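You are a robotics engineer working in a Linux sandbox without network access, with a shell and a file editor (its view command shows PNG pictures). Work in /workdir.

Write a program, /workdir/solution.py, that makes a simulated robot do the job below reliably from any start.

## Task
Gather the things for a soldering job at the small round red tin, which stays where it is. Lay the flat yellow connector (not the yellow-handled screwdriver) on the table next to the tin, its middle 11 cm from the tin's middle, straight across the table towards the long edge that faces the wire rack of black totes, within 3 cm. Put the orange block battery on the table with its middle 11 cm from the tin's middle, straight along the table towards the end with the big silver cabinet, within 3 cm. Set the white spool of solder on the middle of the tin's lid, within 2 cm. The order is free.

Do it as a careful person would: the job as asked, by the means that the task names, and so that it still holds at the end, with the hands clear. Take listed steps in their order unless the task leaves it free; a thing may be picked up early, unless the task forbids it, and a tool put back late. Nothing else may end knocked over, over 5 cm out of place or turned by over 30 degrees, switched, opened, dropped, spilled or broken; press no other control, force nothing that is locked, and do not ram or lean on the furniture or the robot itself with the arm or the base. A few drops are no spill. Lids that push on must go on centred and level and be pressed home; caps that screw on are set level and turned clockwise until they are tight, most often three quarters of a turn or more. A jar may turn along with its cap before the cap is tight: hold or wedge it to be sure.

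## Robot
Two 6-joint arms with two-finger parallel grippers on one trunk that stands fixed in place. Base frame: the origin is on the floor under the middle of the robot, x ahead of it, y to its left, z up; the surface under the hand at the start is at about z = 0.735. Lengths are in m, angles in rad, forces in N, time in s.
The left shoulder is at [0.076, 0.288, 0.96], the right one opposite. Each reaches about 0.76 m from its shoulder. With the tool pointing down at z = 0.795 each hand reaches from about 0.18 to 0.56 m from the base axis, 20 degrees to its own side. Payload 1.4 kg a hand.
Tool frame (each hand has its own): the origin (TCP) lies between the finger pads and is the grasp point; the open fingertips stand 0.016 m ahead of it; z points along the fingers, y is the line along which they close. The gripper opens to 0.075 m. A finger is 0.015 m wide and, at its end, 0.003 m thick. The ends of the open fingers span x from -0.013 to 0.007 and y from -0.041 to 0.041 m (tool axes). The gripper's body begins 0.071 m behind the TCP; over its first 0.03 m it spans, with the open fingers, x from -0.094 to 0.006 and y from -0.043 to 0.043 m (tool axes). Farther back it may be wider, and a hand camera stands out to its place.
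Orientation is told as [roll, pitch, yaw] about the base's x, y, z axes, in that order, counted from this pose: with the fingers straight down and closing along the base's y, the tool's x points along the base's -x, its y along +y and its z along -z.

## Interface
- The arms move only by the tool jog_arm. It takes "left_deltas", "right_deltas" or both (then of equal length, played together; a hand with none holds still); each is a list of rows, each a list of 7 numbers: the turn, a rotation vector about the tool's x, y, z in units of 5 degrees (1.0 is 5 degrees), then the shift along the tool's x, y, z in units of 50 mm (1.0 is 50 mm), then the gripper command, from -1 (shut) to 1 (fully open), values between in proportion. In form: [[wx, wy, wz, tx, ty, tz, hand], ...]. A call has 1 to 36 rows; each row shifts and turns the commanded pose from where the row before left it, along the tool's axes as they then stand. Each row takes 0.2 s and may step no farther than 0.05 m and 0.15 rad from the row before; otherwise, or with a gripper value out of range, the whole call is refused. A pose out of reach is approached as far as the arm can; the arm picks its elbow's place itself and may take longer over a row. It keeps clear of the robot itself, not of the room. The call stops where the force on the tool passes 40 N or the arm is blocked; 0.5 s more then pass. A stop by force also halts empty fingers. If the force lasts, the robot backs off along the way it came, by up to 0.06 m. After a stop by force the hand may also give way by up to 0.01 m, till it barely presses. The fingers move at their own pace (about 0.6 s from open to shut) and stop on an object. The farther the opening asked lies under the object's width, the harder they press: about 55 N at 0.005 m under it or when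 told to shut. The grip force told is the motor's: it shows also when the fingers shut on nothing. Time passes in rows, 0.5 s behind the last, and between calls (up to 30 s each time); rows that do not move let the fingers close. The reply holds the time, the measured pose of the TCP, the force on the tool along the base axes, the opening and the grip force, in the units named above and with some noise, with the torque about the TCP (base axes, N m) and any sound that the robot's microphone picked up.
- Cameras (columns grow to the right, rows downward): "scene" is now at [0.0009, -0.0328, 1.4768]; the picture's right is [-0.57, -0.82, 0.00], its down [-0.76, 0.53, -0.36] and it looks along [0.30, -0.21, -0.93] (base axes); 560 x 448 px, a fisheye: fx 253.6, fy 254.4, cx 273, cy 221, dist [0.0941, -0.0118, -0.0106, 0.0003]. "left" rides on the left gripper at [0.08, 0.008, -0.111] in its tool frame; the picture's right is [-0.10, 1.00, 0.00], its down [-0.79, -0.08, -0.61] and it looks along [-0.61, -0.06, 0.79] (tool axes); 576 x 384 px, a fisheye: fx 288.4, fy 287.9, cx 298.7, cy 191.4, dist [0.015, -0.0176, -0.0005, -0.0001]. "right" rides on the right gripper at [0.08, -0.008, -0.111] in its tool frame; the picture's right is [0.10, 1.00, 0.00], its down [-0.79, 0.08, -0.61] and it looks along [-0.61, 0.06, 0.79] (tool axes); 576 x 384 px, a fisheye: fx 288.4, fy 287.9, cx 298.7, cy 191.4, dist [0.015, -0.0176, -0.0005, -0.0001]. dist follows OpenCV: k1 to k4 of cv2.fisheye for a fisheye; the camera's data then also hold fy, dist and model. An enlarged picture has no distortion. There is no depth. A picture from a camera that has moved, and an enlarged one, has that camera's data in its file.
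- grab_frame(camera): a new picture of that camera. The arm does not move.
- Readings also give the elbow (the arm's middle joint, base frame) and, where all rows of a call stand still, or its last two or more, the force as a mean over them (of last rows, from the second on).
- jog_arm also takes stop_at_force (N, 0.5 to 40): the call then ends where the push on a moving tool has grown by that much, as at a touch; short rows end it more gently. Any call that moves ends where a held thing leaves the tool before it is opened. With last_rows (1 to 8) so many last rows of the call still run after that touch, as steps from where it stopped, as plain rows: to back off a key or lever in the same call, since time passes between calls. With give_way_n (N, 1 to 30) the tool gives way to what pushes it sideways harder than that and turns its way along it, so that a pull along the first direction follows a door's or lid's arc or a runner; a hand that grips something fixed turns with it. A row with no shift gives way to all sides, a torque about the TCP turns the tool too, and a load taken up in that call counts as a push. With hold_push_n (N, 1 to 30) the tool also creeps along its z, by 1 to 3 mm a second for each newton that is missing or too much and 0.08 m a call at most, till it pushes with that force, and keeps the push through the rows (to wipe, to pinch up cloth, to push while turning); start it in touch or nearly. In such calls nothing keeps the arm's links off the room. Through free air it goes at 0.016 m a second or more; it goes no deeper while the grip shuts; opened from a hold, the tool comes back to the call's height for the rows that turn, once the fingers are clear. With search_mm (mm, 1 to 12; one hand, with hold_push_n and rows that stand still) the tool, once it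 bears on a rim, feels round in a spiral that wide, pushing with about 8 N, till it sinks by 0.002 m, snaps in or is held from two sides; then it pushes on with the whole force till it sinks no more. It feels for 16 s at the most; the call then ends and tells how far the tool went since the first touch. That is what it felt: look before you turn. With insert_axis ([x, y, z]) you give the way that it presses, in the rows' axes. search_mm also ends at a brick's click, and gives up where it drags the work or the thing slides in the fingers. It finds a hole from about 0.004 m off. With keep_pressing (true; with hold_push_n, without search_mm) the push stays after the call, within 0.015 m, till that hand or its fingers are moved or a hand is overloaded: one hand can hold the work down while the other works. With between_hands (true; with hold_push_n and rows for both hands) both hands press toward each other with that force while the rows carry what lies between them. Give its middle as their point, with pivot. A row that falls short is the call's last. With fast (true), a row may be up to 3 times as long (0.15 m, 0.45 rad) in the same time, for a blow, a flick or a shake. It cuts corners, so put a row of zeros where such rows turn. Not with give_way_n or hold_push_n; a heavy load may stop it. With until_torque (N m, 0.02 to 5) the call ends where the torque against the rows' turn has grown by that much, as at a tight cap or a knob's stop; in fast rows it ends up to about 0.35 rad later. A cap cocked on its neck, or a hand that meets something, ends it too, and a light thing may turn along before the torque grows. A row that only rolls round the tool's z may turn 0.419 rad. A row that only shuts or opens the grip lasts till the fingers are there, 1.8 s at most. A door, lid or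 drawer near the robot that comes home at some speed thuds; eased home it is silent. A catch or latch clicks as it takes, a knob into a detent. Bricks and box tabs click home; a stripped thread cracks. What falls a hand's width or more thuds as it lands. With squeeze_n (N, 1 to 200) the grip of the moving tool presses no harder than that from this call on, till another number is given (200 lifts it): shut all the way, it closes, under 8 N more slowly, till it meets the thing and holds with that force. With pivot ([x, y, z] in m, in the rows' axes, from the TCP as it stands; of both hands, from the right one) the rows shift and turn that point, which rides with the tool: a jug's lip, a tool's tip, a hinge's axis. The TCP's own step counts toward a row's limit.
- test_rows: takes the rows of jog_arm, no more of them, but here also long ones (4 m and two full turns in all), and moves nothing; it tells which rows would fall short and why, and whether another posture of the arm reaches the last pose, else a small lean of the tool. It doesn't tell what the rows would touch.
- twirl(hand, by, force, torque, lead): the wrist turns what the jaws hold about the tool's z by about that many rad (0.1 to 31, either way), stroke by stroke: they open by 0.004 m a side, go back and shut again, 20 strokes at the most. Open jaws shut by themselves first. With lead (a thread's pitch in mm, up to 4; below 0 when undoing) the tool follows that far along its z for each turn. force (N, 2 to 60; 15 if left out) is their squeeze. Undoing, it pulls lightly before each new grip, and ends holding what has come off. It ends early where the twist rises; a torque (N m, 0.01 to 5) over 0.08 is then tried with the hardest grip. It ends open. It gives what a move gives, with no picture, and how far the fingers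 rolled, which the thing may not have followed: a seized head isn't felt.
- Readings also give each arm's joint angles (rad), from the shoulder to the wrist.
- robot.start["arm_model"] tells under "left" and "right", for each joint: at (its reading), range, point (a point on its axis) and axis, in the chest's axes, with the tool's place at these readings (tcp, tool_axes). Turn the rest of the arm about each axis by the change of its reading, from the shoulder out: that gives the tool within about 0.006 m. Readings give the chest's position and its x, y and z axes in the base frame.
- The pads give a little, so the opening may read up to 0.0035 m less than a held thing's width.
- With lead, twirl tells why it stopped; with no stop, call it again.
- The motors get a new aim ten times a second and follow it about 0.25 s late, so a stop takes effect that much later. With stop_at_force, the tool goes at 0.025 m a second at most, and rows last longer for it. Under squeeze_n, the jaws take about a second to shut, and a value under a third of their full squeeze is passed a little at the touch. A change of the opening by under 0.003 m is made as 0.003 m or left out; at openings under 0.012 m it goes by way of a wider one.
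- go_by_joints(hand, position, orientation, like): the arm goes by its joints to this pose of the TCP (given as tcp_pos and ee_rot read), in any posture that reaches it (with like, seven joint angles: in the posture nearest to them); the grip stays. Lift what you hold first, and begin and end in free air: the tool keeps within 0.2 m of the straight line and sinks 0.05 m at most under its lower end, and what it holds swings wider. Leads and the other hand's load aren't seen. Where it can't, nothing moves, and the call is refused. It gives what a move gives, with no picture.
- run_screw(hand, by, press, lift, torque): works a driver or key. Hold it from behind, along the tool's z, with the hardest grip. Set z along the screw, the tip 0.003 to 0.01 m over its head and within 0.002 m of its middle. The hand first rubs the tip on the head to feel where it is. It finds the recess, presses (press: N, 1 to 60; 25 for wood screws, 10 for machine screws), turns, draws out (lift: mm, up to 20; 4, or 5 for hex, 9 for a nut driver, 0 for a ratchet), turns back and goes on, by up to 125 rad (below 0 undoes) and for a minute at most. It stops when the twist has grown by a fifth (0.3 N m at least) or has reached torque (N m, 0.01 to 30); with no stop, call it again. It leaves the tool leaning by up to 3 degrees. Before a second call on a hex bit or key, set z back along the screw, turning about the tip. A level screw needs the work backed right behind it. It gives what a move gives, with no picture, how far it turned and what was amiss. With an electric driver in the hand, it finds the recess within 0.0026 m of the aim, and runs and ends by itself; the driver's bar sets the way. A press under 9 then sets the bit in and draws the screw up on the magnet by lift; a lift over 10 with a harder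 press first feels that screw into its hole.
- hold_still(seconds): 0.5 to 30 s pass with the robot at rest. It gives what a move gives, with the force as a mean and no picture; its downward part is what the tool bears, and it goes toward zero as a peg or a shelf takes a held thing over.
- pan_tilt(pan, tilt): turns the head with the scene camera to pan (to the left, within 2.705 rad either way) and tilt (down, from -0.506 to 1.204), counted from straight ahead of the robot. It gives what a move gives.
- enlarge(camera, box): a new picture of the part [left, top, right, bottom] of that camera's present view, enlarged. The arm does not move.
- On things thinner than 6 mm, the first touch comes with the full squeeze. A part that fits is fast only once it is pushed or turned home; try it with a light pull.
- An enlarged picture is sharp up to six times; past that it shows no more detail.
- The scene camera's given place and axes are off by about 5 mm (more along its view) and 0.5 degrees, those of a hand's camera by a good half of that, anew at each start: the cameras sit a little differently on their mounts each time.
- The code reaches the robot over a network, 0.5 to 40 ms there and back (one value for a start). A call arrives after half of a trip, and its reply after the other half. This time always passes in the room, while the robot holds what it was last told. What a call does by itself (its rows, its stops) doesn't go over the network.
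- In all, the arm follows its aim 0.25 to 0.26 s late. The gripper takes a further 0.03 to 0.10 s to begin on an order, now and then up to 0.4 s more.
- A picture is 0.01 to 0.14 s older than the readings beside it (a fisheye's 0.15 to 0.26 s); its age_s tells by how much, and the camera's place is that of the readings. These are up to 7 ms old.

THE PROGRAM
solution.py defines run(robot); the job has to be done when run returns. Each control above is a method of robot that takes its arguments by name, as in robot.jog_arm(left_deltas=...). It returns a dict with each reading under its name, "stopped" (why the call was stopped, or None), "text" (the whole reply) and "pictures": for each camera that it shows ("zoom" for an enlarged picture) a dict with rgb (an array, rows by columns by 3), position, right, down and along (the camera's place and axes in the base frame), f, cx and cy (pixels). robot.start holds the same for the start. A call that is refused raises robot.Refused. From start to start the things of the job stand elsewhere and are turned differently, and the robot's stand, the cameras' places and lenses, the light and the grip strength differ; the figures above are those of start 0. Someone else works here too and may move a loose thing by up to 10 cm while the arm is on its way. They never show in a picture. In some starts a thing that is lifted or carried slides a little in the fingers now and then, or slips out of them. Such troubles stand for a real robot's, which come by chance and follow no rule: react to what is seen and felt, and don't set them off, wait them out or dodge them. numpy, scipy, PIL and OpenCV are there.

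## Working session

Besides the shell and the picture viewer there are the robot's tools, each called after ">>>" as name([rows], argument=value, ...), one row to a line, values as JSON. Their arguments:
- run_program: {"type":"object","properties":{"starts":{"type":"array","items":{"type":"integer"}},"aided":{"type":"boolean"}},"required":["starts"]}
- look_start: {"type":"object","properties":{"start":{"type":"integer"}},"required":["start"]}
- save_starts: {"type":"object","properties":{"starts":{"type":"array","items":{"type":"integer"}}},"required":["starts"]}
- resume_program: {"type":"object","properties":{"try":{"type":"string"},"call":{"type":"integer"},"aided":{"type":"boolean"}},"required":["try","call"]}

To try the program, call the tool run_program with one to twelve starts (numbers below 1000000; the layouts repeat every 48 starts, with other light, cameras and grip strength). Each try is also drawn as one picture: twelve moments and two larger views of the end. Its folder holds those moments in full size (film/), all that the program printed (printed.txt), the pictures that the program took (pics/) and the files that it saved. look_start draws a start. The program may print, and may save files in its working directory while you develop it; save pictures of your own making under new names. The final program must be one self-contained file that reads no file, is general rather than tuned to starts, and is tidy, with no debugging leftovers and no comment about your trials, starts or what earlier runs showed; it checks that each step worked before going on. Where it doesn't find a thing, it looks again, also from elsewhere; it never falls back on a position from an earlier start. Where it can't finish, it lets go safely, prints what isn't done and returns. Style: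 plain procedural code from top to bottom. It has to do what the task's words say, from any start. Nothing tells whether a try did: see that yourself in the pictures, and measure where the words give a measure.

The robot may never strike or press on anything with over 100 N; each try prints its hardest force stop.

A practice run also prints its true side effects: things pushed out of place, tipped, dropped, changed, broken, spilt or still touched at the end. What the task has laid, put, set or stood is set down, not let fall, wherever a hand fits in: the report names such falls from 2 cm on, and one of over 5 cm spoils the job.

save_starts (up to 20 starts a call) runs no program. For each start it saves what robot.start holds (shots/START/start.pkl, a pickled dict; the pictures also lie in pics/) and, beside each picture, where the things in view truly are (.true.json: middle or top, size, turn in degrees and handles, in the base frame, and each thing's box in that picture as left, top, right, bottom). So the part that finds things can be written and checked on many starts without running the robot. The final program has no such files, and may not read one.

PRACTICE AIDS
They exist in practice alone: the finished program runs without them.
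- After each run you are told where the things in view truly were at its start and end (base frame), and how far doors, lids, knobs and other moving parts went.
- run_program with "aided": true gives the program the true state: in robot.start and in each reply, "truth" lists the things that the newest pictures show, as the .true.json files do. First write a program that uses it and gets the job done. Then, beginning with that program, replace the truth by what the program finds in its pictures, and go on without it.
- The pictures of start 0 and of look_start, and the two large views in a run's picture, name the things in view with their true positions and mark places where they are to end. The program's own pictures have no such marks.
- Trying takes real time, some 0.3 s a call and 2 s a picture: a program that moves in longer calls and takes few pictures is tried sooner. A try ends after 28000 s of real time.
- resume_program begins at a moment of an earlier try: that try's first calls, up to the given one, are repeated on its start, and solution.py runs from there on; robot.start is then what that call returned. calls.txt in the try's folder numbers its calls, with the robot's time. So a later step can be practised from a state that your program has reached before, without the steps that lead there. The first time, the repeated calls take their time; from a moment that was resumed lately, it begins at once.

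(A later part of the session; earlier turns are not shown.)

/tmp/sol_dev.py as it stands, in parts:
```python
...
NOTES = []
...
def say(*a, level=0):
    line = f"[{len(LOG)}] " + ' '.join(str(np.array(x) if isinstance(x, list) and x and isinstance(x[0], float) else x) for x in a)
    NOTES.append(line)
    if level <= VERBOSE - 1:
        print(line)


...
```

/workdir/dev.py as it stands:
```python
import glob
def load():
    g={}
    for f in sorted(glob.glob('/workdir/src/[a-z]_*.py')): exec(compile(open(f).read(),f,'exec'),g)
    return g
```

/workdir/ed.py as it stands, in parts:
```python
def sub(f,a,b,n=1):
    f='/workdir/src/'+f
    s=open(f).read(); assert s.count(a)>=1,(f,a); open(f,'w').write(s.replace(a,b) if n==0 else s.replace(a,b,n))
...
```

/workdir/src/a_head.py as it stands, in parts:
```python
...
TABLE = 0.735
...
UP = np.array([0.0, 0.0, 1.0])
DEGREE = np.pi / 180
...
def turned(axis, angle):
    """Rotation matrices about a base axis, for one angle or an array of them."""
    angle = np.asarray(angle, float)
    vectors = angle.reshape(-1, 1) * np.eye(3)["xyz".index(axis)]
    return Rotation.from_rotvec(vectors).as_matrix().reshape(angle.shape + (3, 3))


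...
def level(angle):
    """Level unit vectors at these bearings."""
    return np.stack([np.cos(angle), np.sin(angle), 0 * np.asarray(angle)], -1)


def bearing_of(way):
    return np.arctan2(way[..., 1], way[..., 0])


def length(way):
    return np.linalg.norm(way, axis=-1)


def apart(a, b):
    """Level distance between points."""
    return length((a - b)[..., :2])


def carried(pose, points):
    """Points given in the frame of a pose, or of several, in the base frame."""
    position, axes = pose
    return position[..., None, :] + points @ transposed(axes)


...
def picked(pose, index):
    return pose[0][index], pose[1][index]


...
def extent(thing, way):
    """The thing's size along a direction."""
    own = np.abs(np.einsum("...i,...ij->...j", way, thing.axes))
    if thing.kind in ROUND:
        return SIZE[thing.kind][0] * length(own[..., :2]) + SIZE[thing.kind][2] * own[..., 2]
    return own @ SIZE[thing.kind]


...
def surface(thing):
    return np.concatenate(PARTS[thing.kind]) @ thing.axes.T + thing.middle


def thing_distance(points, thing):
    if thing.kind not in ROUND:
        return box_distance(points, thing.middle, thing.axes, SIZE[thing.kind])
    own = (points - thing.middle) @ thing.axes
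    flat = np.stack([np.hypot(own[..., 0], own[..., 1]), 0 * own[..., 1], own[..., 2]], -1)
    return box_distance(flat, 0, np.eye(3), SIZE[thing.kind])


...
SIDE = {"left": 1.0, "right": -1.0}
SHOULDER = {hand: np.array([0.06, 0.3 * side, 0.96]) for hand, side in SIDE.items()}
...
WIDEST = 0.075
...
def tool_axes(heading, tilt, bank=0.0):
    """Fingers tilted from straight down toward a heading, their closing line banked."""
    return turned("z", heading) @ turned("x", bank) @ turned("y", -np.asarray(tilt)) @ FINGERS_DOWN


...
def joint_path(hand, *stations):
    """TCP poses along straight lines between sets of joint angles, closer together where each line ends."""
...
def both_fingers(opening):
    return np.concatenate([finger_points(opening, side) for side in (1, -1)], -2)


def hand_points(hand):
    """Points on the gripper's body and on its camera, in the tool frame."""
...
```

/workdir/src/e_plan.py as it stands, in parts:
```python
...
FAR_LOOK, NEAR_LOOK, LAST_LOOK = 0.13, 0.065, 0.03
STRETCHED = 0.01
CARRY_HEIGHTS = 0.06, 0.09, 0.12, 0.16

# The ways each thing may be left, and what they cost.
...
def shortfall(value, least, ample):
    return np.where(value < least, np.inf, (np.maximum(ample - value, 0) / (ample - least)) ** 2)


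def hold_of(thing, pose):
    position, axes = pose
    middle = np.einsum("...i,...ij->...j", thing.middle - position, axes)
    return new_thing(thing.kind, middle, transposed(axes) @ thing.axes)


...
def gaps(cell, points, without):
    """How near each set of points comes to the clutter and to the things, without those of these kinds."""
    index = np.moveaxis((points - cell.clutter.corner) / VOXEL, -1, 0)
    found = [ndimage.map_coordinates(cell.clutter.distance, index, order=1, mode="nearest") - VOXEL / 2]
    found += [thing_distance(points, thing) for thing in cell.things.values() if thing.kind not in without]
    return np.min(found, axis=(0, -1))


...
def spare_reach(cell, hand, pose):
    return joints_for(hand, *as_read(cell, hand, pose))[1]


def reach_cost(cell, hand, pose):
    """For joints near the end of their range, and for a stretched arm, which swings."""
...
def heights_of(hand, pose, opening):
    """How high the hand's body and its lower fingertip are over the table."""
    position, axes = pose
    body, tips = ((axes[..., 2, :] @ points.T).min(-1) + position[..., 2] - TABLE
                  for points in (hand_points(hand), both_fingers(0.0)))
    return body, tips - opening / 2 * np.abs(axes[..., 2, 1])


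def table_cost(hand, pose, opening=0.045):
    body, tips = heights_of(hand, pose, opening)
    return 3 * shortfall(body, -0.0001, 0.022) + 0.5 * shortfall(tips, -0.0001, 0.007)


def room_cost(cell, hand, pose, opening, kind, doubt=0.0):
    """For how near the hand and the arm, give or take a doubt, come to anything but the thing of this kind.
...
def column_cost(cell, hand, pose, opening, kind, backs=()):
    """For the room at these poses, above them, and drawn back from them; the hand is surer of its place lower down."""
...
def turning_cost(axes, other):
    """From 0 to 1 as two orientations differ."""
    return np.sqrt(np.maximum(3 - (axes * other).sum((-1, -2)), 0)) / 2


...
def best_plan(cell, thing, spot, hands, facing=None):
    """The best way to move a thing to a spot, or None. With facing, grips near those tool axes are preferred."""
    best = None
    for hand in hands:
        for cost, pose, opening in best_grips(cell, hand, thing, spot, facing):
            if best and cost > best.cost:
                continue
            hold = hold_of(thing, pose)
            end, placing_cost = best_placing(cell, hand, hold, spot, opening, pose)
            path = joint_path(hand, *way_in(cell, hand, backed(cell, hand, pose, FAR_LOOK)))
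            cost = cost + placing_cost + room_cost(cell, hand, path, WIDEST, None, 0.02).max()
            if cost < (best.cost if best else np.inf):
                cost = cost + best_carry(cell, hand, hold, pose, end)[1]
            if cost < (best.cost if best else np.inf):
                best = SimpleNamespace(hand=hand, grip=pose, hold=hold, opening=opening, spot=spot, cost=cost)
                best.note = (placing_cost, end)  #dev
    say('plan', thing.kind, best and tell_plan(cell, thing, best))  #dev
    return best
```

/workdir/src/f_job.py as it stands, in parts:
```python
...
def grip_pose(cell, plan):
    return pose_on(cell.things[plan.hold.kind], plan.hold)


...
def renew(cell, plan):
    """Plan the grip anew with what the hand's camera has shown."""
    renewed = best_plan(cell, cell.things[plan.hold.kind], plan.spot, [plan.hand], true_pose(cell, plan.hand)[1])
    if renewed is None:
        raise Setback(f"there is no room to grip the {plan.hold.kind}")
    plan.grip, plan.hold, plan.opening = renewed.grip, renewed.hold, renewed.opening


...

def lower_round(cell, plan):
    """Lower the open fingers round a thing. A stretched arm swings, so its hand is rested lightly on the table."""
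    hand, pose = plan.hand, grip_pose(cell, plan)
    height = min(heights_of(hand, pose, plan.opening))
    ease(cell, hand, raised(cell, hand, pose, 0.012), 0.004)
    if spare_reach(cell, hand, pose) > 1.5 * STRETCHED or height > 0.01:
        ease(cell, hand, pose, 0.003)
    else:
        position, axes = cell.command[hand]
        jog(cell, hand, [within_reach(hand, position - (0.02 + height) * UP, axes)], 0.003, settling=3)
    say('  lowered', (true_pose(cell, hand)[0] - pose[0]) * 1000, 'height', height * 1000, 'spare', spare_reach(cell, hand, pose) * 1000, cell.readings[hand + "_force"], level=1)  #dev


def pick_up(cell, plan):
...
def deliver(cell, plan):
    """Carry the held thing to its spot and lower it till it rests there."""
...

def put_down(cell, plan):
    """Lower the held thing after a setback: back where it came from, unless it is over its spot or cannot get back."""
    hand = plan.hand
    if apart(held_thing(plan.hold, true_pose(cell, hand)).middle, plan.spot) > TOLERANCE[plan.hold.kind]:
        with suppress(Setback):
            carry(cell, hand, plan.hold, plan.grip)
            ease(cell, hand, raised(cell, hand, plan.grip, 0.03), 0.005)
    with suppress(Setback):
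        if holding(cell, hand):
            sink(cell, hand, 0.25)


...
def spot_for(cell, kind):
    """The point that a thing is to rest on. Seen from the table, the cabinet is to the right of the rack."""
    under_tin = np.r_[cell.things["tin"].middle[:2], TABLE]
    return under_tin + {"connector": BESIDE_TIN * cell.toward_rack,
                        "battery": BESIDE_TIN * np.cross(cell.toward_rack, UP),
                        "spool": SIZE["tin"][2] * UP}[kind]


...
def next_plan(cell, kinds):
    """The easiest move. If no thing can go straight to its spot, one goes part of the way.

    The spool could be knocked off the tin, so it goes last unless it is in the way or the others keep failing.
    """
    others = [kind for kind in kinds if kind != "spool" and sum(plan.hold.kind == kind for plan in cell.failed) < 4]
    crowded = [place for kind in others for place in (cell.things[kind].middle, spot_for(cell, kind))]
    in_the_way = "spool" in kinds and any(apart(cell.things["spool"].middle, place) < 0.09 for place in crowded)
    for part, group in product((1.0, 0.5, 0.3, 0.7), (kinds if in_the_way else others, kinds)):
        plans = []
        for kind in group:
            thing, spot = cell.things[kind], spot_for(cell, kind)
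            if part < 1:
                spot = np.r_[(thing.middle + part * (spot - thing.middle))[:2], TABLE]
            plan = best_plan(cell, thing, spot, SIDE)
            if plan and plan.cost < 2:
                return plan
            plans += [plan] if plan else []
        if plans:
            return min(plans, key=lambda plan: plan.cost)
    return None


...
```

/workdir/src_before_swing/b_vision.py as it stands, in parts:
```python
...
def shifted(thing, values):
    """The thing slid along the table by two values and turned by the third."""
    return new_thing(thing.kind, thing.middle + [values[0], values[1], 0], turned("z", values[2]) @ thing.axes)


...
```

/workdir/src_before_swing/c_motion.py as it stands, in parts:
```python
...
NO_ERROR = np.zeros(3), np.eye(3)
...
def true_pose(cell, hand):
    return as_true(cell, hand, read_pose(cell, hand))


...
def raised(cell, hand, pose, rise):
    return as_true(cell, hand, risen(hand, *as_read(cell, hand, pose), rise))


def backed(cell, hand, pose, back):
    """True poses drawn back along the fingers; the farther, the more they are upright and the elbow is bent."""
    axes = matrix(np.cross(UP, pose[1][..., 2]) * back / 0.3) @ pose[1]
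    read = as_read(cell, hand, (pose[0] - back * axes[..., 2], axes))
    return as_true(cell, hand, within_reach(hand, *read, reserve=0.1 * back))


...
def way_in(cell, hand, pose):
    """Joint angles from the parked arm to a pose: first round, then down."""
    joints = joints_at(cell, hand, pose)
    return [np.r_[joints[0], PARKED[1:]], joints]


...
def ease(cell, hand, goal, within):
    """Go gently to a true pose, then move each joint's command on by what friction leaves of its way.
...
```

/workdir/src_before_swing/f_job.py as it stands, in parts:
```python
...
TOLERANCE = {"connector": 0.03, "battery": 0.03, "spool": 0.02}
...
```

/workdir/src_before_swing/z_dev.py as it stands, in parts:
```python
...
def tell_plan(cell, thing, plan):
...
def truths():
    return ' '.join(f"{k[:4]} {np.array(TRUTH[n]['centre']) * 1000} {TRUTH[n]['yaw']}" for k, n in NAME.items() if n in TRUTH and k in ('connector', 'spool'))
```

```bash
cd /workdir && cat > t103.py <<'E'
import dev, numpy as np, pickle, glob, time
from types import SimpleNamespace
G=dev.load(); globals().update(G)
np.set_printoptions(precision=1,suppress=True,linewidth=200)
d=pickle.load(open('runs/035_start132/cell.pkl','rb'))
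cell=SimpleNamespace(**d)
cell.error={h:NO_ERROR for h in SIDE}; cell.usual_error=dict(cell.error); cell.failed=[]
cell.things['tin'].middle[:2]=[.64,0]
thing=cell.things['spool']
hand='right'; stroke=.04
for y in (.005,-.025,-.04):
  thing.middle[:2]=[.727,y]
  for opening in (0,.075):
    for wd in (-120,-105,-90,-75):
        way=level(wd*DEGREE)
        ahead=bearing_of(thing.middle-SHOULDER[hand])
        skew,tilt,roll,rise=(v.ravel() for v in np.meshgrid(range(-40,41,5),range(40,90,3),range(-120,121,10),[0,.005,.009]))
        axes=tool_axes(ahead+skew*DEGREE,tilt*DEGREE)@turned('z',roll*DEGREE)
        tip=np.array([0,0,.016])-np.sign(axes[:,2,1])[:,None]*[0,opening/2,0]
        pos=thing.middle-(extent(thing,way)/2+.014)*way+rise[:,None]*UP-(axes@tip[...,None])[...,0]
        poses=[(pos+s*way,axes) for s in np.linspace(0,stroke+.009,4)]
        cost=np.max([reach_cost(cell,hand,p) for p in poses],0)+table_cost(hand,poses[0],opening)
        k=np.flatnonzero(np.isfinite(cost))
        if not len(k): continue
        poses=[picked(p,k) for p in poses]; cost=cost[k]
        td=thing_distance(carried(poses[0],both_fingers(opening)),thing).min(-1)
        td2=thing_distance(carried((poses[0][0]+.015*way,poses[0][1]),both_fingers(opening)[np.r_[12:66,78:132]]),thing).min(-1)
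        cost=cost+shortfall(td,.005,.008)+shortfall(td2,.001,.004)
        cost=cost+np.max([room_cost(cell,hand,p,opening,'spool') for p in poses],0)+column_cost(cell,hand,poses[0],opening,'spool',np.linspace(NEAR_LOOK+.02,FAR_LOOK,3))
        i=cost.argmin()
        if np.isfinite(cost[i]):
            g=[[gaps(cell,carried(picked(p,i),pts),['spool']) for p in poses] for pts in (hand_points(hand),both_fingers(opening))]
            print(y,opening,wd,f'cost {cost[i]:.1f}',skew[k][i],tilt[k][i],roll[k][i],rise[k][i],'spare',np.array([spare_reach(cell,hand,picked(p,i)) for p in poses])*1000,np.array(g).ravel()*1000,'low',np.array(heights_of(hand,picked(poses[0],i),opening))*1000, td2[i]*1000)
E
python t103.py
```

```text
(no output)
```

```bash
cd /workdir && cp -r src src_before_push && cat ed.py && grep -n "#dev" src/e_plan.py src/f_job.py | cut -c1-220
```

```text
def sub(f,a,b,n=1):
    f='/workdir/src/'+f
    s=open(f).read(); assert s.count(a)>=1,(f,a); open(f,'w').write(s.replace(a,b) if n==0 else s.replace(a,b,n))
def between(f,a,b,new):
    f='/workdir/src/'+f
    s=open(f).read(); i=s.index(a); j=s.index(b,i) if b else len(s); open(f,'w').write(s[:i]+new+s[j:])
src/e_plan.py:248:                best.note = (placing_cost, end)  #dev
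src/e_plan.py:249:    say('plan', thing.kind, best and tell_plan(cell, thing, best))  #dev
src/f_job.py:30:    draw_fit(corrected(values))  #dev
src/f_job.py:44:    say('  saw', thing.kind, *[(round(float(f.score), 2), f.sights[0][0].shows, f.values * UNITS) for f in sorted(fits, key=lambda f: -f.score)[:1]], level=1)  #dev
src/f_job.py:56:        keep_sight(close, thing, hidden, 0.03, true_pose(cell, hand))  #dev
src/f_job.py:75:        say('  unseen', kinds[0], 'in sight' if in_sight else 'hidden', level=1)  #dev
src/f_job.py:81:        say('  both', round(both.score, 2), both.values * UNITS, level=1)  #dev
src/f_job.py:91:    say('  error', (corrected[0] - read_pose(cell, hand)[0]) * 1000, vector(corrected[1] @ read_pose(cell, hand)[1].T) / DEGREE, level=1)  #dev
src/f_job.py:114:    close and keep_sight(close, held_thing(hold, pose), behind_arms(cell, close), 0.02, pose)  #dev
src/f_job.py:120:        draw_fit([(outline, held_thing(slid(hold, values), pose))])  #dev
src/f_job.py:121:        say('  hold', round(score, 2), values * UNITS[:6], level=1)  #dev
src/f_job.py:124:    say('  held at', describe(cell, held_thing(best, pose)), true_height(held_thing(best, pose)), round(best_score, 2), level=1)  #dev
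src/f_job.py:201:    say('  lowered', (true_pose(cell, hand)[0] - pose[0]) * 1000, 'height', height * 1000, 'spare', spare_reach(cell, hand, pose) * 1000, cell.readings[hand + "_force"], level=1)  #dev
src/f_job.py:209:    say('  grip', grip_width(cell, hand), cell.readings[hand + '_grasp_force'], level=1)  #dev
src/f_job.py:238:        say('  placing', round(cost, 2), tell_pose(end), level=1)  #dev
src/f_job.py:252:    say('  touch', (true_pose(cell, hand)[0] - end[0]) * 1000, level=1)  #dev
src/f_job.py:290:        say('SETBACK', setback)  #dev
src/f_job.py:317:    say('  off', kind, (foot - spot_for(cell, kind)) * 1000, level=1)  #dev
src/f_job.py:378:        say('STOPPED', setback)  #dev
```

```bash
cd /workdir && python - <<'E'
from ed import *
sub('e_plan.py','''                best = SimpleNamespace(hand=hand, grip=pose, hold=hold, opening=opening, spot=spot, cost=cost)
''','''                best = SimpleNamespace(planner=best_plan, hand=hand, grip=pose, hold=hold, opening=opening,
                                       spot=spot, cost=cost)
''')
s=open('src/e_plan.py').read().rstrip('\n')+'\n'
s+='''

def stroke_to(thing, spot):
    """The hand's shift that first meets a thing and then pushes it to a spot."""
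    return (apart(spot, thing.middle) + RUN_UP) * level(bearing_of(spot - thing.middle))


def best_push(cell, thing, spot, hands, facing=None):
    """The best way to push a round thing to a spot, or None. The hand lies on its side and uses the lower fingertip."""
    stroke, best = stroke_to(thing, spot), None
    way, parts = stroke / length(stroke), np.linspace(0, 1, 4)
    if gaps(cell, (surface(thing) + parts[:, None, None] * stroke).reshape(-1, 3), [thing.kind]) < 0.01:
        return None
    skew, tilt, roll = np.radians(list(product(range(-30, 31, 5), range(40, 83, 3), np.r_[-100:-40:10, 50:101:10]))).T
    fingertip = thing.middle + 0.008 * UP - (extent(thing, way) / 2 + 0.005 + RUN_UP) * way
    for hand in hands:
        axes = tool_axes(bearing_of(thing.middle - SHOULDER[hand]) + skew, tilt) @ turned("z", roll)
        position = fingertip - 0.016 * axes[..., 2] + np.sign(axes[:, 2:, 1]) * WIDEST / 2 * axes[..., 1]
        cost = np.max([reach_cost(cell, hand, (position + part * stroke, axes)) for part in parts], 0)
        cost = cost + table_cost(hand, (position, axes), WIDEST) + (0 if facing is None else turning_cost(axes, facing))
        keep = np.argsort(cost)[:np.clip(np.isfinite(cost).sum(), 1, 600)]
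        pose, cost = picked((position, axes), keep), cost[keep]
        cost = (cost + shortfall(thing_distance(carried(pose, both_fingers(WIDEST)), thing).min(-1), 0.005, RUN_UP)
                + column_cost(cell, hand, pose, WIDEST, thing.kind, np.linspace(NEAR_LOOK + 0.02, FAR_LOOK, 3))
                + column_cost(cell, hand, (pose[0] + stroke, pose[1]), WIDEST, thing.kind))
        pose, cost = picked(pose, cost.argmin()), cost.min()
        path = joint_path(hand, *way_in(cell, hand, backed(cell, hand, pose, FAR_LOOK)))
        cost = cost + room_cost(cell, hand, path, WIDEST, None, 0.02).max()
        if cost < (best.cost if best else np.inf):
            best = SimpleNamespace(planner=best_push, hand=hand, grip=pose, hold=hold_of(thing, pose), opening=WIDEST,
                                   spot=spot, cost=cost)
            best.note = (0, (pose[0] + stroke, pose[1]))  #dev
    best and say('push', stroke * 1000, tell_plan(cell, thing, best), 'end gaps', np.array([gaps(cell, carried(best.note[1], p), [thing.kind]) for p in (hand_points(best.hand), both_fingers(WIDEST))]) * 1000)  #dev
    return best


def best_freeing(cell, thing, spot):
    """The push after which a thing is most easily moved to a spot, or None."""
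    best, least = None, np.inf
    for distance, bearing in product((0.015, 0.03, 0.04, 0.05), np.arange(24) * np.pi / 12):
        pushed = shifted(thing, distance * level(bearing))
        push = best_push(cell, thing, np.r_[pushed.middle[:2], TABLE], SIDE)
        onward = push and push.cost < least and best_plan(cell, pushed, spot, SIDE)
        if onward and push.cost + onward.cost < least:
            best, least = push, push.cost + onward.cost
    say('freeing', least, best and (best.spot - thing.middle) * 1000)  #dev
    return best

'''
open('src/e_plan.py','w').write(s+'')
sub('e_plan.py','STRETCHED = 0.01\n','STRETCHED = 0.01\nRUN_UP = 0.009\n')
sub('f_job.py','''    renewed = best_plan(cell, cell.things[plan.hold.kind], plan.spot, [plan.hand], true_pose(cell, plan.hand)[1])''',
'''    renewed = plan.planner(cell, cell.things[plan.hold.kind], plan.spot, [plan.hand], true_pose(cell, plan.hand)[1])''')
sub('f_job.py','''def put_down(cell, plan):''','''def push_aside(cell, plan):
    """Lower a fingertip beside a thing, push it to its spot, and draw back from it."""
    hand, kind = plan.hand, plan.hold.kind
    (position, axes), stroke = grip_pose(cell, plan), stroke_to(cell.things[kind], plan.spot)
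    ease(cell, hand, raised(cell, hand, (position, axes), 0.012), 0.004)
    for part in 0, 0.25, 0.5, 0.75, 1, 0.7:
        ease(cell, hand, (position + part * stroke, axes), 0.003)
        say('  pushed', part, (true_pose(cell, hand)[0] - position - part * stroke) * 1000, truths(), cell.readings[hand + "_force"], level=1)  #dev
    cell.things[kind].middle[:2] = plan.spot[:2]


def put_down(cell, plan):''')
sub('f_job.py','''        lower_round(cell, plan)
        pick_up(cell, plan)
        deliver(cell, plan)
''','''        if plan.planner is best_push:
            push_aside(cell, plan)
        else:
            lower_round(cell, plan)
            pick_up(cell, plan)
            deliver(cell, plan)
''')
sub('f_job.py','''    The spool could be knocked off the tin, so it goes last unless it is in the way or the others keep failing.
''','''    The spool could be knocked off the tin, so it goes last unless it is in the way or the others keep failing.
    Where the tin makes it hard to get at, it goes first, while there is most room, and is pushed aside if need be.
''')
sub('f_job.py','''    for part, group in product((1.0, 0.5''','''    if "spool" in kinds and not in_the_way and TOLERANCE["spool"] < apart(cell.things["spool"].middle, cell.things["tin"].middle) < 0.13:
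        spool, spot = cell.things["spool"], spot_for(cell, "spool")
        plan = best_plan(cell, spool, spot, SIDE) or best_freeing(cell, spool, spot)
        if plan and (plan.planner is best_push or plan.cost > 4):
            return plan
    for part, group in product((1.0, 0.5''')
E
tail -c 300 src/e_plan.py; head -c 200 src/f_job.py
cat > t104.py <<'E'
import dev, numpy as np, pickle, glob, time
from types import SimpleNamespace
G=dev.load(); globals().update(G)
d=pickle.load(open('runs/035_start132/cell.pkl','rb'))
cell=SimpleNamespace(**d)
cell.error={h:NO_ERROR for h in SIDE}; cell.usual_error=dict(cell.error); cell.failed=[]
cell.things['tin'].middle[:2]=[.64,0]
thing=cell.things['spool']; thing.middle[:2]=[.727,.005]
t=time.time()
p=best_freeing(cell,thing,spot_for(cell,'spool')); print(time.time()-t)
print('\n'.join(l[:190] for l in NOTES if 'None' not in l))
E
python t104.py | tail -50
```

```text
BLE], SIDE)
        onward = push and push.cost < least and best_plan(cell, pushed, spot, SIDE)
        if onward and push.cost + onward.cost < least:
            best, least = push, push.cost + onward.cost
    say('freeing', least, best and (best.spot - thing.middle) * 1000)  #dev
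    return best



# ---------------------------------------------- looking with the hand's camera

GOOD_FIT = 0.45


def hand_close_up(cell, hand, thing, radius):
    """A close picture of where a thing should be, or[0] push [ 33.8 -19.5  -0. ] left cost 0.8 (place 0.0) [683.1  31.9 798.4] head 51 tilt 0 bank -79 pad [-35.5  26.4  46.5] open 75 gaps [37.2 19.9 32.7] spare 54 -> [716.9  12.4 798.4] head 
[0] push [ 37.7 -10.1  -0. ] left cost 1.7 (place 0.0) [670.1  13.1 796.1] head -16 tilt 60 bank -67 pad [-49.    6.9  45.7] open 75 gaps [26.  11.5 30. ] spare 54 -> [707.8   3.  796.1] hea
[0] push [49.  0.  0.] left cost 8.2 (place 0.0) [665.5  -3.2 793.9] head -21 tilt 63 bank -57 pad [-54.1  -9.7  43.6] open 75 gaps [14.3  2.8 20.1] spare 54 -> [714.5  -3.2 793.9] head -21 
[0] push [47.3 12.7  0. ] right cost 8.1 (place 0.0) [665.5   0.6 793.4] head 26 tilt 69 bank 58 pad [-53.9  -0.7  43.6] open 75 gaps [15.4  5.  12.4] spare 55 -> [712.9  13.2 793.4] head 26
[0] push [42.4 24.5  0. ] right cost 3.0 (place 0.0) [678.9 -17.  797.8] head -8 tilt 42 bank 75 pad [-40.6 -19.8  46.7] open 75 gaps [24.9 12.5 31.8] spare 54 -> [721.4   7.5 797.8] head -8
[0] push [34.6 34.6  0. ] right cost 2.6 (place 0.0) [685.8 -25.9 797.8] head -8 tilt 42 bank 75 pad [-33.9 -28.8  46.7] open 75 gaps [32.9 23.7 31.8] spare 50 -> [720.4   8.7 797.8] head -8
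[0] push [24.5 42.4  0. ] right cost 2.7 (place 0.0) [694.7 -32.7 797.8] head -8 tilt 42 bank 75 pad [-25.1 -35.8  46.7] open 75 gaps [39.6 34.7 31.8] spare 43 -> [719.2   9.7 797.8] head -8
[0] plan spool left cost 23.5 (place 0.0) [729.1  42.8 768.5] head -10 tilt 62 bank 0 pad [-10.    2.   18.2] open 75 gaps [3.1 1.6 0. ] spare 5 -> [622.1   3.5 827.5] head -11 tilt 62 bank 
[0] push [12.7 47.3  0. ] right cost 2.9 (place 0.0) [705.  -37.  797.8] head -8 tilt 42 bank 75 pad [-14.9 -40.3  46.7] open 75 gaps [45.2 44.6 31.8] spare 34 -> [717.7  10.3 797.8] head -8
[0] plan spool left cost 12.2 (place 0.0) [723.4  55.3 768.5] head -40 tilt 62 bank 0 pad [-7.6  6.7 18.2] open 75 gaps [34.7 10.3  0. ] spare 8 -> [626.3  12.  827.5] head -41 tilt 62 bank 
[0] push [ 0. 49.  0.] right cost 2.8 (place 0.0) [717.8 -37.2 798.2] head -14 tilt 35 bank 73 pad [ -2.2 -40.7  46.7] open 75 gaps [46.6 52.8 36.4] spare 22 -> [717.8  11.8 798.2] head -14 
[0] plan spool left cost 10.0 (place 0.0) [713.   56.7 764.3] head -40 tilt 60 bank 0 pad [-7.6  6.7 13.7] open 75 gaps [33.9  8.2  0. ] spare 14 -> [626.3  12.  823.3] head -41 tilt 60 bank
[0] push [-12.7  47.3   0. ] right cost 3.0 (place 0.0) [731.5 -42.  798.4] head -50 tilt 0 bank 79 pad [ 11.5 -45.9  46.5] open 75 gaps [37.5 58.7 32.7] spare 9 -> [718.9   5.3 798.4] head 
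[0] plan spool left cost 10.3 (place 0.1) [704.9  57.6 764.3] head -50 tilt 60 bank 0 pad [-6.4  7.9 13.7] open 75 gaps [37.5  8.1  0. ] spare 10 -> [628.6  14.2 823.3] head -51 tilt 60 bank
[0] push [-24.5  42.4   0. ] right cost 7.3 (place 0.0) [741.5 -37.1 798.4] head -55 tilt 0 bank 79 pad [ 21.6 -41.9  46.5] open 75 gaps [19.1 56.1 32.7] spare 8 -> [717.    5.3 798.4] head 
[0] plan spool left cost 15.9 (place 0.1) [701.8  45.8 768.5] head -50 tilt 62 bank 0 pad [ 0.   0.  18.2] open 75 gaps [34.8  0.2  0. ] spare 14 -> [634.9   6.3 827.5] head -51 tilt 62 bank
[0] push [-24.5 -42.4  -0. ] left cost 2.6 (place 0.0) [739.7  48.2 797.9] head 56 tilt 0 bank -82 pad [21.5 42.2 46.4] open 75 gaps [25.2 63.5 28.2] spare 12 -> [715.2   5.7 797.9] head 56 
[0] push [-12.7 -47.3  -0. ] left cost 1.4 (place 0.0) [731.5  51.9 798.4] head 51 tilt 0 bank -79 pad [13.2 45.4 46.5] open 75 gaps [42.9 65.8 32.7] spare 13 -> [718.8   4.6 798.4] head 51 
[0] plan spool right cost 21.7 (place 0.0) [711.5 -39.8 768.5] head 50 tilt 62 bank 0 pad [ 0.   0.  18.2] open 75 gaps [9.6 0.4 0. ] spare 3 -> [634.7  -6.1 827.5] head 49 tilt 62 bank 0
[0] push [  0. -49.  -0.] left cost 1.3 (place 0.0) [720.3  53.4 798.4] head 51 tilt 0 bank -79 pad [ 2.1 47.1 46.5] open 75 gaps [52.2 60.  32.7] spare 24 -> [720.3   4.4 798.4] head 51 til
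[0] push [ 12.7 -47.3  -0. ] left cost 1.3 (place 0.0) [709.2  51.9 798.4] head 51 tilt 0 bank -79 pad [-9.  45.9 46.5] open 75 gaps [58.8 51.8 32.7] spare 34 -> [721.9   4.6 798.4] head 51 
[0] plan spool right cost 22.3 (place 0.0) [723.4 -45.3 768.5] head 40 tilt 62 bank 0 pad [-7.9 -6.4 18.2] open 75 gaps [12.4  0.8  0. ] spare 5 -> [625.8 -11.4 827.5] head 39 tilt 62 bank 0
[0] push [ 24.5 -42.4  -0. ] left cost 1.2 (place 0.0) [698.8  47.6 798.4] head 51 tilt 0 bank -79 pad [-19.5  41.8  46.5] open 75 gaps [52.8 42.  32.7] spare 43 -> [723.3   5.2 798.4] head 
[0] push [ 34.6 -34.6  -0. ] left cost 1.2 (place 0.0) [688.3  42.1 797.9] head 51 tilt 0 bank -82 pad [-30.1  36.4  46.4] open 75 gaps [46.6 31.1 28.2] spare 50 -> [723.    7.4 797.9] head 
[0] push [ 42.4 -24.5  -0. ] left cost 1.2 (place 0.0) [678.9  26.9 797.8] head 8 tilt 42 bank -75 pad [-39.7  21.3  46.7] open 75 gaps [34.  20.  31.8] spare 58 -> [721.4   2.4 797.8] head 
[0] push [ 47.3 -12.7  -0. ] left cost 2.1 (place 0.0) [674.6  16.5 797.8] head 8 tilt 42 bank -75 pad [-44.2  11.   46.7] open 75 gaps [24.9  9.2 31.8] spare 59 -> [722.    3.8 797.8] head 
[0] push [59.  0.  0.] left cost 11.8 (place 0.0) [664.8  -3.6 793.4] head -21 tilt 69 bank -58 pad [-54.5  -9.4  43.6] open 75 gaps [11.9  0.4 12.4] spare 64 -> [723.8  -3.6 793.4] head -21
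[0] push [57.  15.3  0. ] right cost 12.4 (place 0.0) [666.2   2.3 793.4] head 21 tilt 69 bank 58 pad [-53.    0.3  43.6] open 75 gaps [12.3  2.6 12.4] spare 62 -> [723.2  17.5 793.4] head 2
[0] push [51.1 29.5  0. ] right cost 4.3 (place 0.0) [673.5 -12.1 795.6] head 14 tilt 68 bank 69 pad [-45.8 -15.3  45.5] open 75 gaps [17.9 10.3 22.6] spare 66 -> [724.6  17.4 795.6] head 14
[0] push [41.7 41.7  0. ] right cost 4.7 (place 0.0) [684.1 -26.1 797.3] head -4 tilt 51 bank 77 pad [-35.5 -29.7  46.5] open 75 gaps [28.5 21.2 27.3] spare 59 -> [725.8  15.6 797.3] head -4
[0] push [29.5 51.1  0. ] right cost 5.6 (place 0.0) [688.9 -29.3 795.6] head 19 tilt 68 bank 69 pad [-30.9 -32.1  45.5] open 75 gaps [34.8 34.9 22.6] spare 48 -> [718.4  21.8 795.6] head 19
[0] plan spool left cost 18.9 (place 0.0) [736.2  57.4 768.5] head -30 tilt 62 bank 0 pad [-8.7  5.2 18.2] open 75 gaps [27.1  3.3  0. ] spare 4 -> [624.4   9.4 827.5] head -31 tilt 62 bank 
[0] push [15.3 57.   0. ] right cost 7.0 (place 0.0) [703.5 -38.3 797.3] head 1 tilt 51 bank 77 pad [-16.4 -41.6  46.5] open 75 gaps [45.4 44.6 27.3] spare 35 -> [718.7  18.7 797.3] head 1 t
[0] plan spool left cost 11.5 (place 0.0) [726.   65.  768.5] head -40 tilt 62 bank 0 pad [-7.6  6.7 18.2] open 75 gaps [43.9 20.3  0. ] spare 8 -> [626.3  12.  827.5] head -41 tilt 62 bank 
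[0] push [ 0. 59.  0.] right cost 7.8 (place 0.0) [720.4 -43.4 798.4] head -50 tilt 0 bank 79 pad [  0.3 -47.2  46.5] open 75 gaps [47.3 52.7 32.7] spare 20 -> [720.4  15.6 798.4] head -50 t
[0] plan spool left cost 5.8 (place 0.0) [720.8  60.2 764.3] head -40 tilt 60 bank 0 pad [ 0.   0.  13.7] open 75 gaps [38.6 14.   0. ] spare 8 -> [633.9   5.3 823.3] head -41 tilt 60 bank 0
[0] push [-15.3  57.    0. ] right cost 8.6 (place 0.0) [719.5 -28.6 793.9] head 22 tilt 63 bank 57 pad [ -0.5 -30.9  43.6] open 75 gaps [44.6 45.8 20.1] spare 10 -> [704.2  28.4 793.9] head
[0] plan spool left cost 6.0 (place 0.0) [707.9  58.5 764.3] head -40 tilt 60 bank 0 pad [ 0.   0.  13.7] open 75 gaps [31.2  8.1  0. ] spare 20 -> [633.9   5.3 823.3] head -41 tilt 60 bank 
[0] push [-29.5 -51.1  -0. ] left cost 9.2 (place 0.0) [733.5  37.9 796.1] head -11 tilt 60 bank -67 pad [15.  31.  45.7] open 75 gaps [33.2 62.4 30. ] spare 9 -> [704.  -13.2 796.1] head -1
[0] push [-15.3 -57.   -0. ] left cost 3.2 (place 0.0) [731.5  51.9 798.4] head 51 tilt 0 bank -79 pad [13.2 45.4 46.5] open 75 gaps [42.9 65.8 32.7] spare 13 -> [716.2  -5.1 798.4] head 51 
[0] plan spool right cost 15.7 (place 0.0) [708.9 -49.5 768.5] head 50 tilt 62 bank 0 pad [ 0.   0.  18.2] open 75 gaps [2.7 6.1 0. ] spare 8 -> [634.7  -6.1 827.5] head 49 tilt 62 bank 0
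[0] push [  0. -59.  -0.] left cost 2.7 (place 0.0) [720.3  53.4 798.4] head 51 tilt 0 bank -79 pad [ 2.1 47.1 46.5] open 75 gaps [52.2 60.  32.7] spare 24 -> [720.3  -5.6 798.4] head 51 til
[0] plan spool right cost 13.2 (place 0.0) [720.8 -50.2 764.3] head 40 tilt 60 bank 0 pad [ 0.   0.  13.7] open 75 gaps [6.8 4.4 0. ] spare 5 -> [633.7  -5.1 823.3] head 39 tilt 60 bank 0
[0] push [ 15.3 -57.   -0. ] left cost 2.5 (place 0.0) [705.   46.9 797.8] head 8 tilt 42 bank -75 pad [-13.2  40.8  46.7] open 75 gaps [53.8 52.  31.8] spare 38 -> [720.3 -10.1 797.8] head 
[0] plan spool right cost 16.2 (place 0.0) [726.  -55.  768.5] head 40 tilt 62 bank 0 pad [-7.9 -6.4 18.2] open 75 gaps [ 7.6 10.8  0. ] spare 5 -> [625.8 -11.4 827.5] head 39 tilt 62 bank 0
[0] push [ 29.5 -51.1  -0. ] left cost 2.5 (place 0.0) [690.5  37.9 796.1] head -11 tilt 60 bank -67 pad [-28.   31.9  45.7] open 75 gaps [43.  41.1 30. ] spare 50 -> [720.  -13.2 796.1] hea
[0] push [ 41.7 -41.7  -0. ] left cost 2.0 (place 0.0) [689.5  40.2 798.4] head 56 tilt 0 bank -79 pad [-28.9  35.2  46.5] open 75 gaps [40.6 28.9 32.7] spare 59 -> [731.2  -1.5 798.4] head 
[0] push [ 51.1 -29.5  -0. ] left cost 1.9 (place 0.0) [675.2  20.9 796.1] head -6 tilt 60 bank -67 pad [-43.5  15.9  45.7] open 75 gaps [25.5 18.  30. ] spare 68 -> [726.3  -8.6 796.1] head
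[0] push [ 57.  -15.3  -0. ] left cost 3.5 (place 0.0) [668.9  13.  795.6] head -18 tilt 68 bank -69 pad [-50.1   7.5  45.5] open 75 gaps [22.7  9.4 22.6] spare 64 -> [725.9  -2.3 795.6] hea
[0] freeing 12.83443939329634 [  0.   40.  -15.5]
```

```bash
cd /workdir && python - <<'E'
from ed import *
sub('e_plan.py','product((0.015, 0.03, 0.04, 0.05), np.arange(24) * np.pi / 12)','product((0.015, 0.03, 0.04, 0.045, 0.05), np.arange(24) * np.pi / 12)')
sub('e_plan.py',"    best and say('push'","    best and facing is not None and say('push'")
sub('e_plan.py',"    return best\n\n\n","    return best\n\n\n")
s=open('src/e_plan.py').read().rstrip('\n')+'\n'; open('src/e_plan.py','w').write(s)
E
head -c 10 src/f_job.py | od -c | head -2; python build.py dev; cat nt2.sh
```

```text
0000000  \n  \n   #       -   -   -   -   -   -
0000012
1916 lines
#!/bin/bash
# the connector's part of a run
awk '/plan connector/{on=1} /plan battery|plan spool/{on=0} on' runs/$1/notes.txt | grep -v "   down\|warp\|  off \|  hold \|saw tin\|both\|find scene" | cut -c1-${2:-165}
```

>>> run_program(starts=[36,132,324,372], aided=true)

```text
start 36: the program ran to its end; ended at 762 s after 503 calls; force stops 0; side effects: none; picture: runs/073_start36/film.png
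truly, at the start (base frame, m): thermocouple connector middle [0.312, -0.072, 0.746], turned 76.0 degrees; work table top [0.46, 0.1, 0.735], turned 90.0 degrees; block battery middle [0.593, -0.176, 0.759], turned 103.0 degrees; solder spool middle [0.727, 0.005, 0.75], turned -162.0 degrees; flux tin lid middle [0.64, 0.0, 0.788], turned 90.0 degrees; usb plug middle [0.392, -0.211, 0.738], turned 100.0 degrees; power adapter middle [0.445, -0.152, 0.749], turned -120.0 degrees; screwdriver middle [0.411, 0.302, 0.747], turned 20.0 degrees; stepper motor middle [0.42, -0.045, 0.764], turned 100.0 degrees; motor connector middle [0.525, 0.214, 0.745], turned 90.0 degrees; data plug middle [0.524, -0.335, 0.739], turned 90.0 degrees; flux tin middle [0.64, 0.0, 0.763], turned 90.0 degrees; carton lid middle [0.426, 0.452, 0.77], turned to -0.0 degrees (shut 0.0, open 150.0); small carton middle [0.412, 0.452, 0.753], turned 90.0 degrees; usb cable middle [0.59, -0.425, 0.737]; rubber grommet middle [0.671, -0.375, 0.738], turned 90.0 degrees
truly, at the end (base frame, m): thermocouple connector middle [0.535, -0.004, 0.746], turned 170.0 degrees; work table top [0.46, 0.1, 0.735], turned 90.0 degrees; block battery middle [0.641, 0.11, 0.759], turned 112.0 degrees; solder spool middle [0.642, -0.006, 0.81], turned -165.0 degrees; flux tin lid middle [0.639, -0.001, 0.788], turned 90.0 degrees
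truly, parts that move: carton lid turns from 0 (shut) to 150 (open) degrees: -0 at the start, -0 to -0 on the way, -0 at the end; laptop lid turns from 0 (shut) to 135 (open) degrees: 107 at the start, 107 to 107 on the way, 107 at the end
Setback: there is no room to grip the spool.
Setback: there is no room to grip the spool.
Setback: there is no room to grip the spool.
Setback: there is no room to grip the spool.
Setback: there is no room to grip the spool.
Setback: there is no room to grip the spool.
Setback: there is no room to grip the spool.
Setback: there is no room to grip the spool.
Setback: there is no room to grip the spool.
The connector, the battery and the spool are in place.

start 132: the program ran to its end; ended at 539 s after 352 calls; force stops 0; side effects: none; picture: runs/073_start132/film.png
truly, at the start (base frame, m): thermocouple connector middle [0.312, -0.072, 0.746], turned 76.0 degrees; work table top [0.46, 0.1, 0.735], turned 90.0 degrees; block battery middle [0.593, -0.176, 0.759], turned 103.0 degrees; solder spool middle [0.727, 0.005, 0.75], turned -162.0 degrees; flux tin lid middle [0.64, 0.0, 0.788], turned 90.0 degrees; usb plug middle [0.392, -0.211, 0.738], turned 100.0 degrees; power adapter middle [0.445, -0.152, 0.749], turned -120.0 degrees; stepper motor middle [0.42, -0.045, 0.764], turned 100.0 degrees; screwdriver middle [0.411, 0.302, 0.747], turned 20.0 degrees; motor connector middle [0.525, 0.214, 0.745], turned 90.0 degrees; data plug middle [0.524, -0.335, 0.739], turned 90.0 degrees
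truly, at the end (base frame, m): thermocouple connector middle [0.528, 0.0, 0.746], turned 71.0 degrees; work table top [0.46, 0.1, 0.735], turned 90.0 degrees; block battery middle [0.647, 0.111, 0.759], turned 112.0 degrees; solder spool middle [0.645, -0.005, 0.81], turned -165.0 degrees; flux tin lid middle [0.64, 0.0, 0.788], turned 90.0 degrees
truly, parts that move: carton lid turns from 0 (shut) to 150 (open) degrees: -0 at the start, -0 to -0 on the way, -0 at the end; laptop lid turns from 0 (shut) to 135 (open) degrees: 107 at the start, 107 to 107 on the way, 107 at the end; blower rotor turns from 0 (shut) to 360 (open) degrees: 0 at the start, 0 to 0 on the way, 0 at the end
Setback: there is no room to set the battery down.
The connector, the battery and the spool are in place.

start 324: the program ran to its end; ended at 460 s after 284 calls; force stops 0; side effects: none; picture: runs/073_start324/film.png
truly, at the start (base frame, m): thermocouple connector middle [0.312, -0.072, 0.746], turned 76.0 degrees; work table top [0.46, 0.1, 0.735], turned 90.0 degrees; block battery middle [0.593, -0.176, 0.759], turned 103.0 degrees; solder spool middle [0.727, 0.005, 0.75], turned -162.0 degrees; flux tin lid middle [0.64, 0.0, 0.788], turned 90.0 degrees; power adapter middle [0.445, -0.152, 0.749], turned -120.0 degrees; usb plug middle [0.392, -0.211, 0.738], turned 100.0 degrees; stepper motor middle [0.42, -0.045, 0.764], turned 100.0 degrees; data plug middle [0.524, -0.335, 0.739], turned 90.0 degrees; screwdriver middle [0.411, 0.302, 0.747], turned 20.0 degrees; flux tin middle [0.64, 0.0, 0.763], turned 90.0 degrees; motor connector middle [0.525, 0.214, 0.745], turned 90.0 degrees; usb cable middle [0.59, -0.425, 0.737]
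truly, at the end (base frame, m): thermocouple connector middle [0.535, -0.003, 0.746], turned 160.0 degrees; work table top [0.46, 0.1, 0.735], turned 90.0 degrees; block battery middle [0.643, 0.114, 0.759], turned 109.0 degrees; solder spool middle [0.637, 0.0, 0.81], turned -174.0 degrees; flux tin lid middle [0.639, 0.001, 0.788], turned 89.0 degrees
truly, parts that move: carton lid turns from 0 (shut) to 150 (open) degrees: -0 at the start, -0 to -0 on the way, -0 at the end; laptop lid turns from 0 (shut) to 135 (open) degrees: 107 at the start, 107 to 107 on the way, 107 at the end
The connector, the battery and the spool are in place.

start 372: the program ran to its end; ended at 546 s after 352 calls; force stops 0; side effects: none; picture: runs/073_start372/film.png
truly, at the start (base frame, m): thermocouple connector middle [0.312, -0.072, 0.746], turned 76.0 degrees; work table top [0.46, 0.1, 0.735], turned 90.0 degrees; block battery middle [0.593, -0.176, 0.759], turned 103.0 degrees; solder spool middle [0.727, 0.005, 0.75], turned -162.0 degrees; flux tin lid middle [0.64, 0.0, 0.788], turned 90.0 degrees; usb plug middle [0.392, -0.211, 0.738], turned 100.0 degrees; power adapter middle [0.445, -0.152, 0.749], turned -120.0 degrees; stepper motor middle [0.42, -0.045, 0.764], turned 100.0 degrees; screwdriver middle [0.411, 0.302, 0.747], turned 20.0 degrees; data plug middle [0.524, -0.335, 0.739], turned 90.0 degrees; motor connector middle [0.525, 0.214, 0.745], turned 90.0 degrees; flux tin middle [0.64, 0.0, 0.763], turned 90.0 degrees
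truly, at the end (base frame, m): thermocouple connector middle [0.532, -0.001, 0.746], turned 61.0 degrees; work table top [0.46, 0.1, 0.735], turned 90.0 degrees; block battery middle [0.648, 0.112, 0.759], turned 109.0 degrees; solder spool middle [0.646, -0.003, 0.81], turned -159.0 degrees; flux tin lid middle [0.64, 0.0, 0.788], turned 90.0 degrees
truly, parts that move: carton lid turns from 0 (shut) to 150 (open) degrees: -0 at the start, -0 to -0 on the way, -0 at the end; laptop lid turns from 0 (shut) to 135 (open) degrees: 107 at the start, 107 to 107 on the way, 107 at the end; blower rotor turns from 0 (shut) to 360 (open) degrees: 0 at the start, 0 to 0 on the way, 0 at the end
Setback: there is no room to set the battery down.
The connector, the battery and the spool are in place.
```

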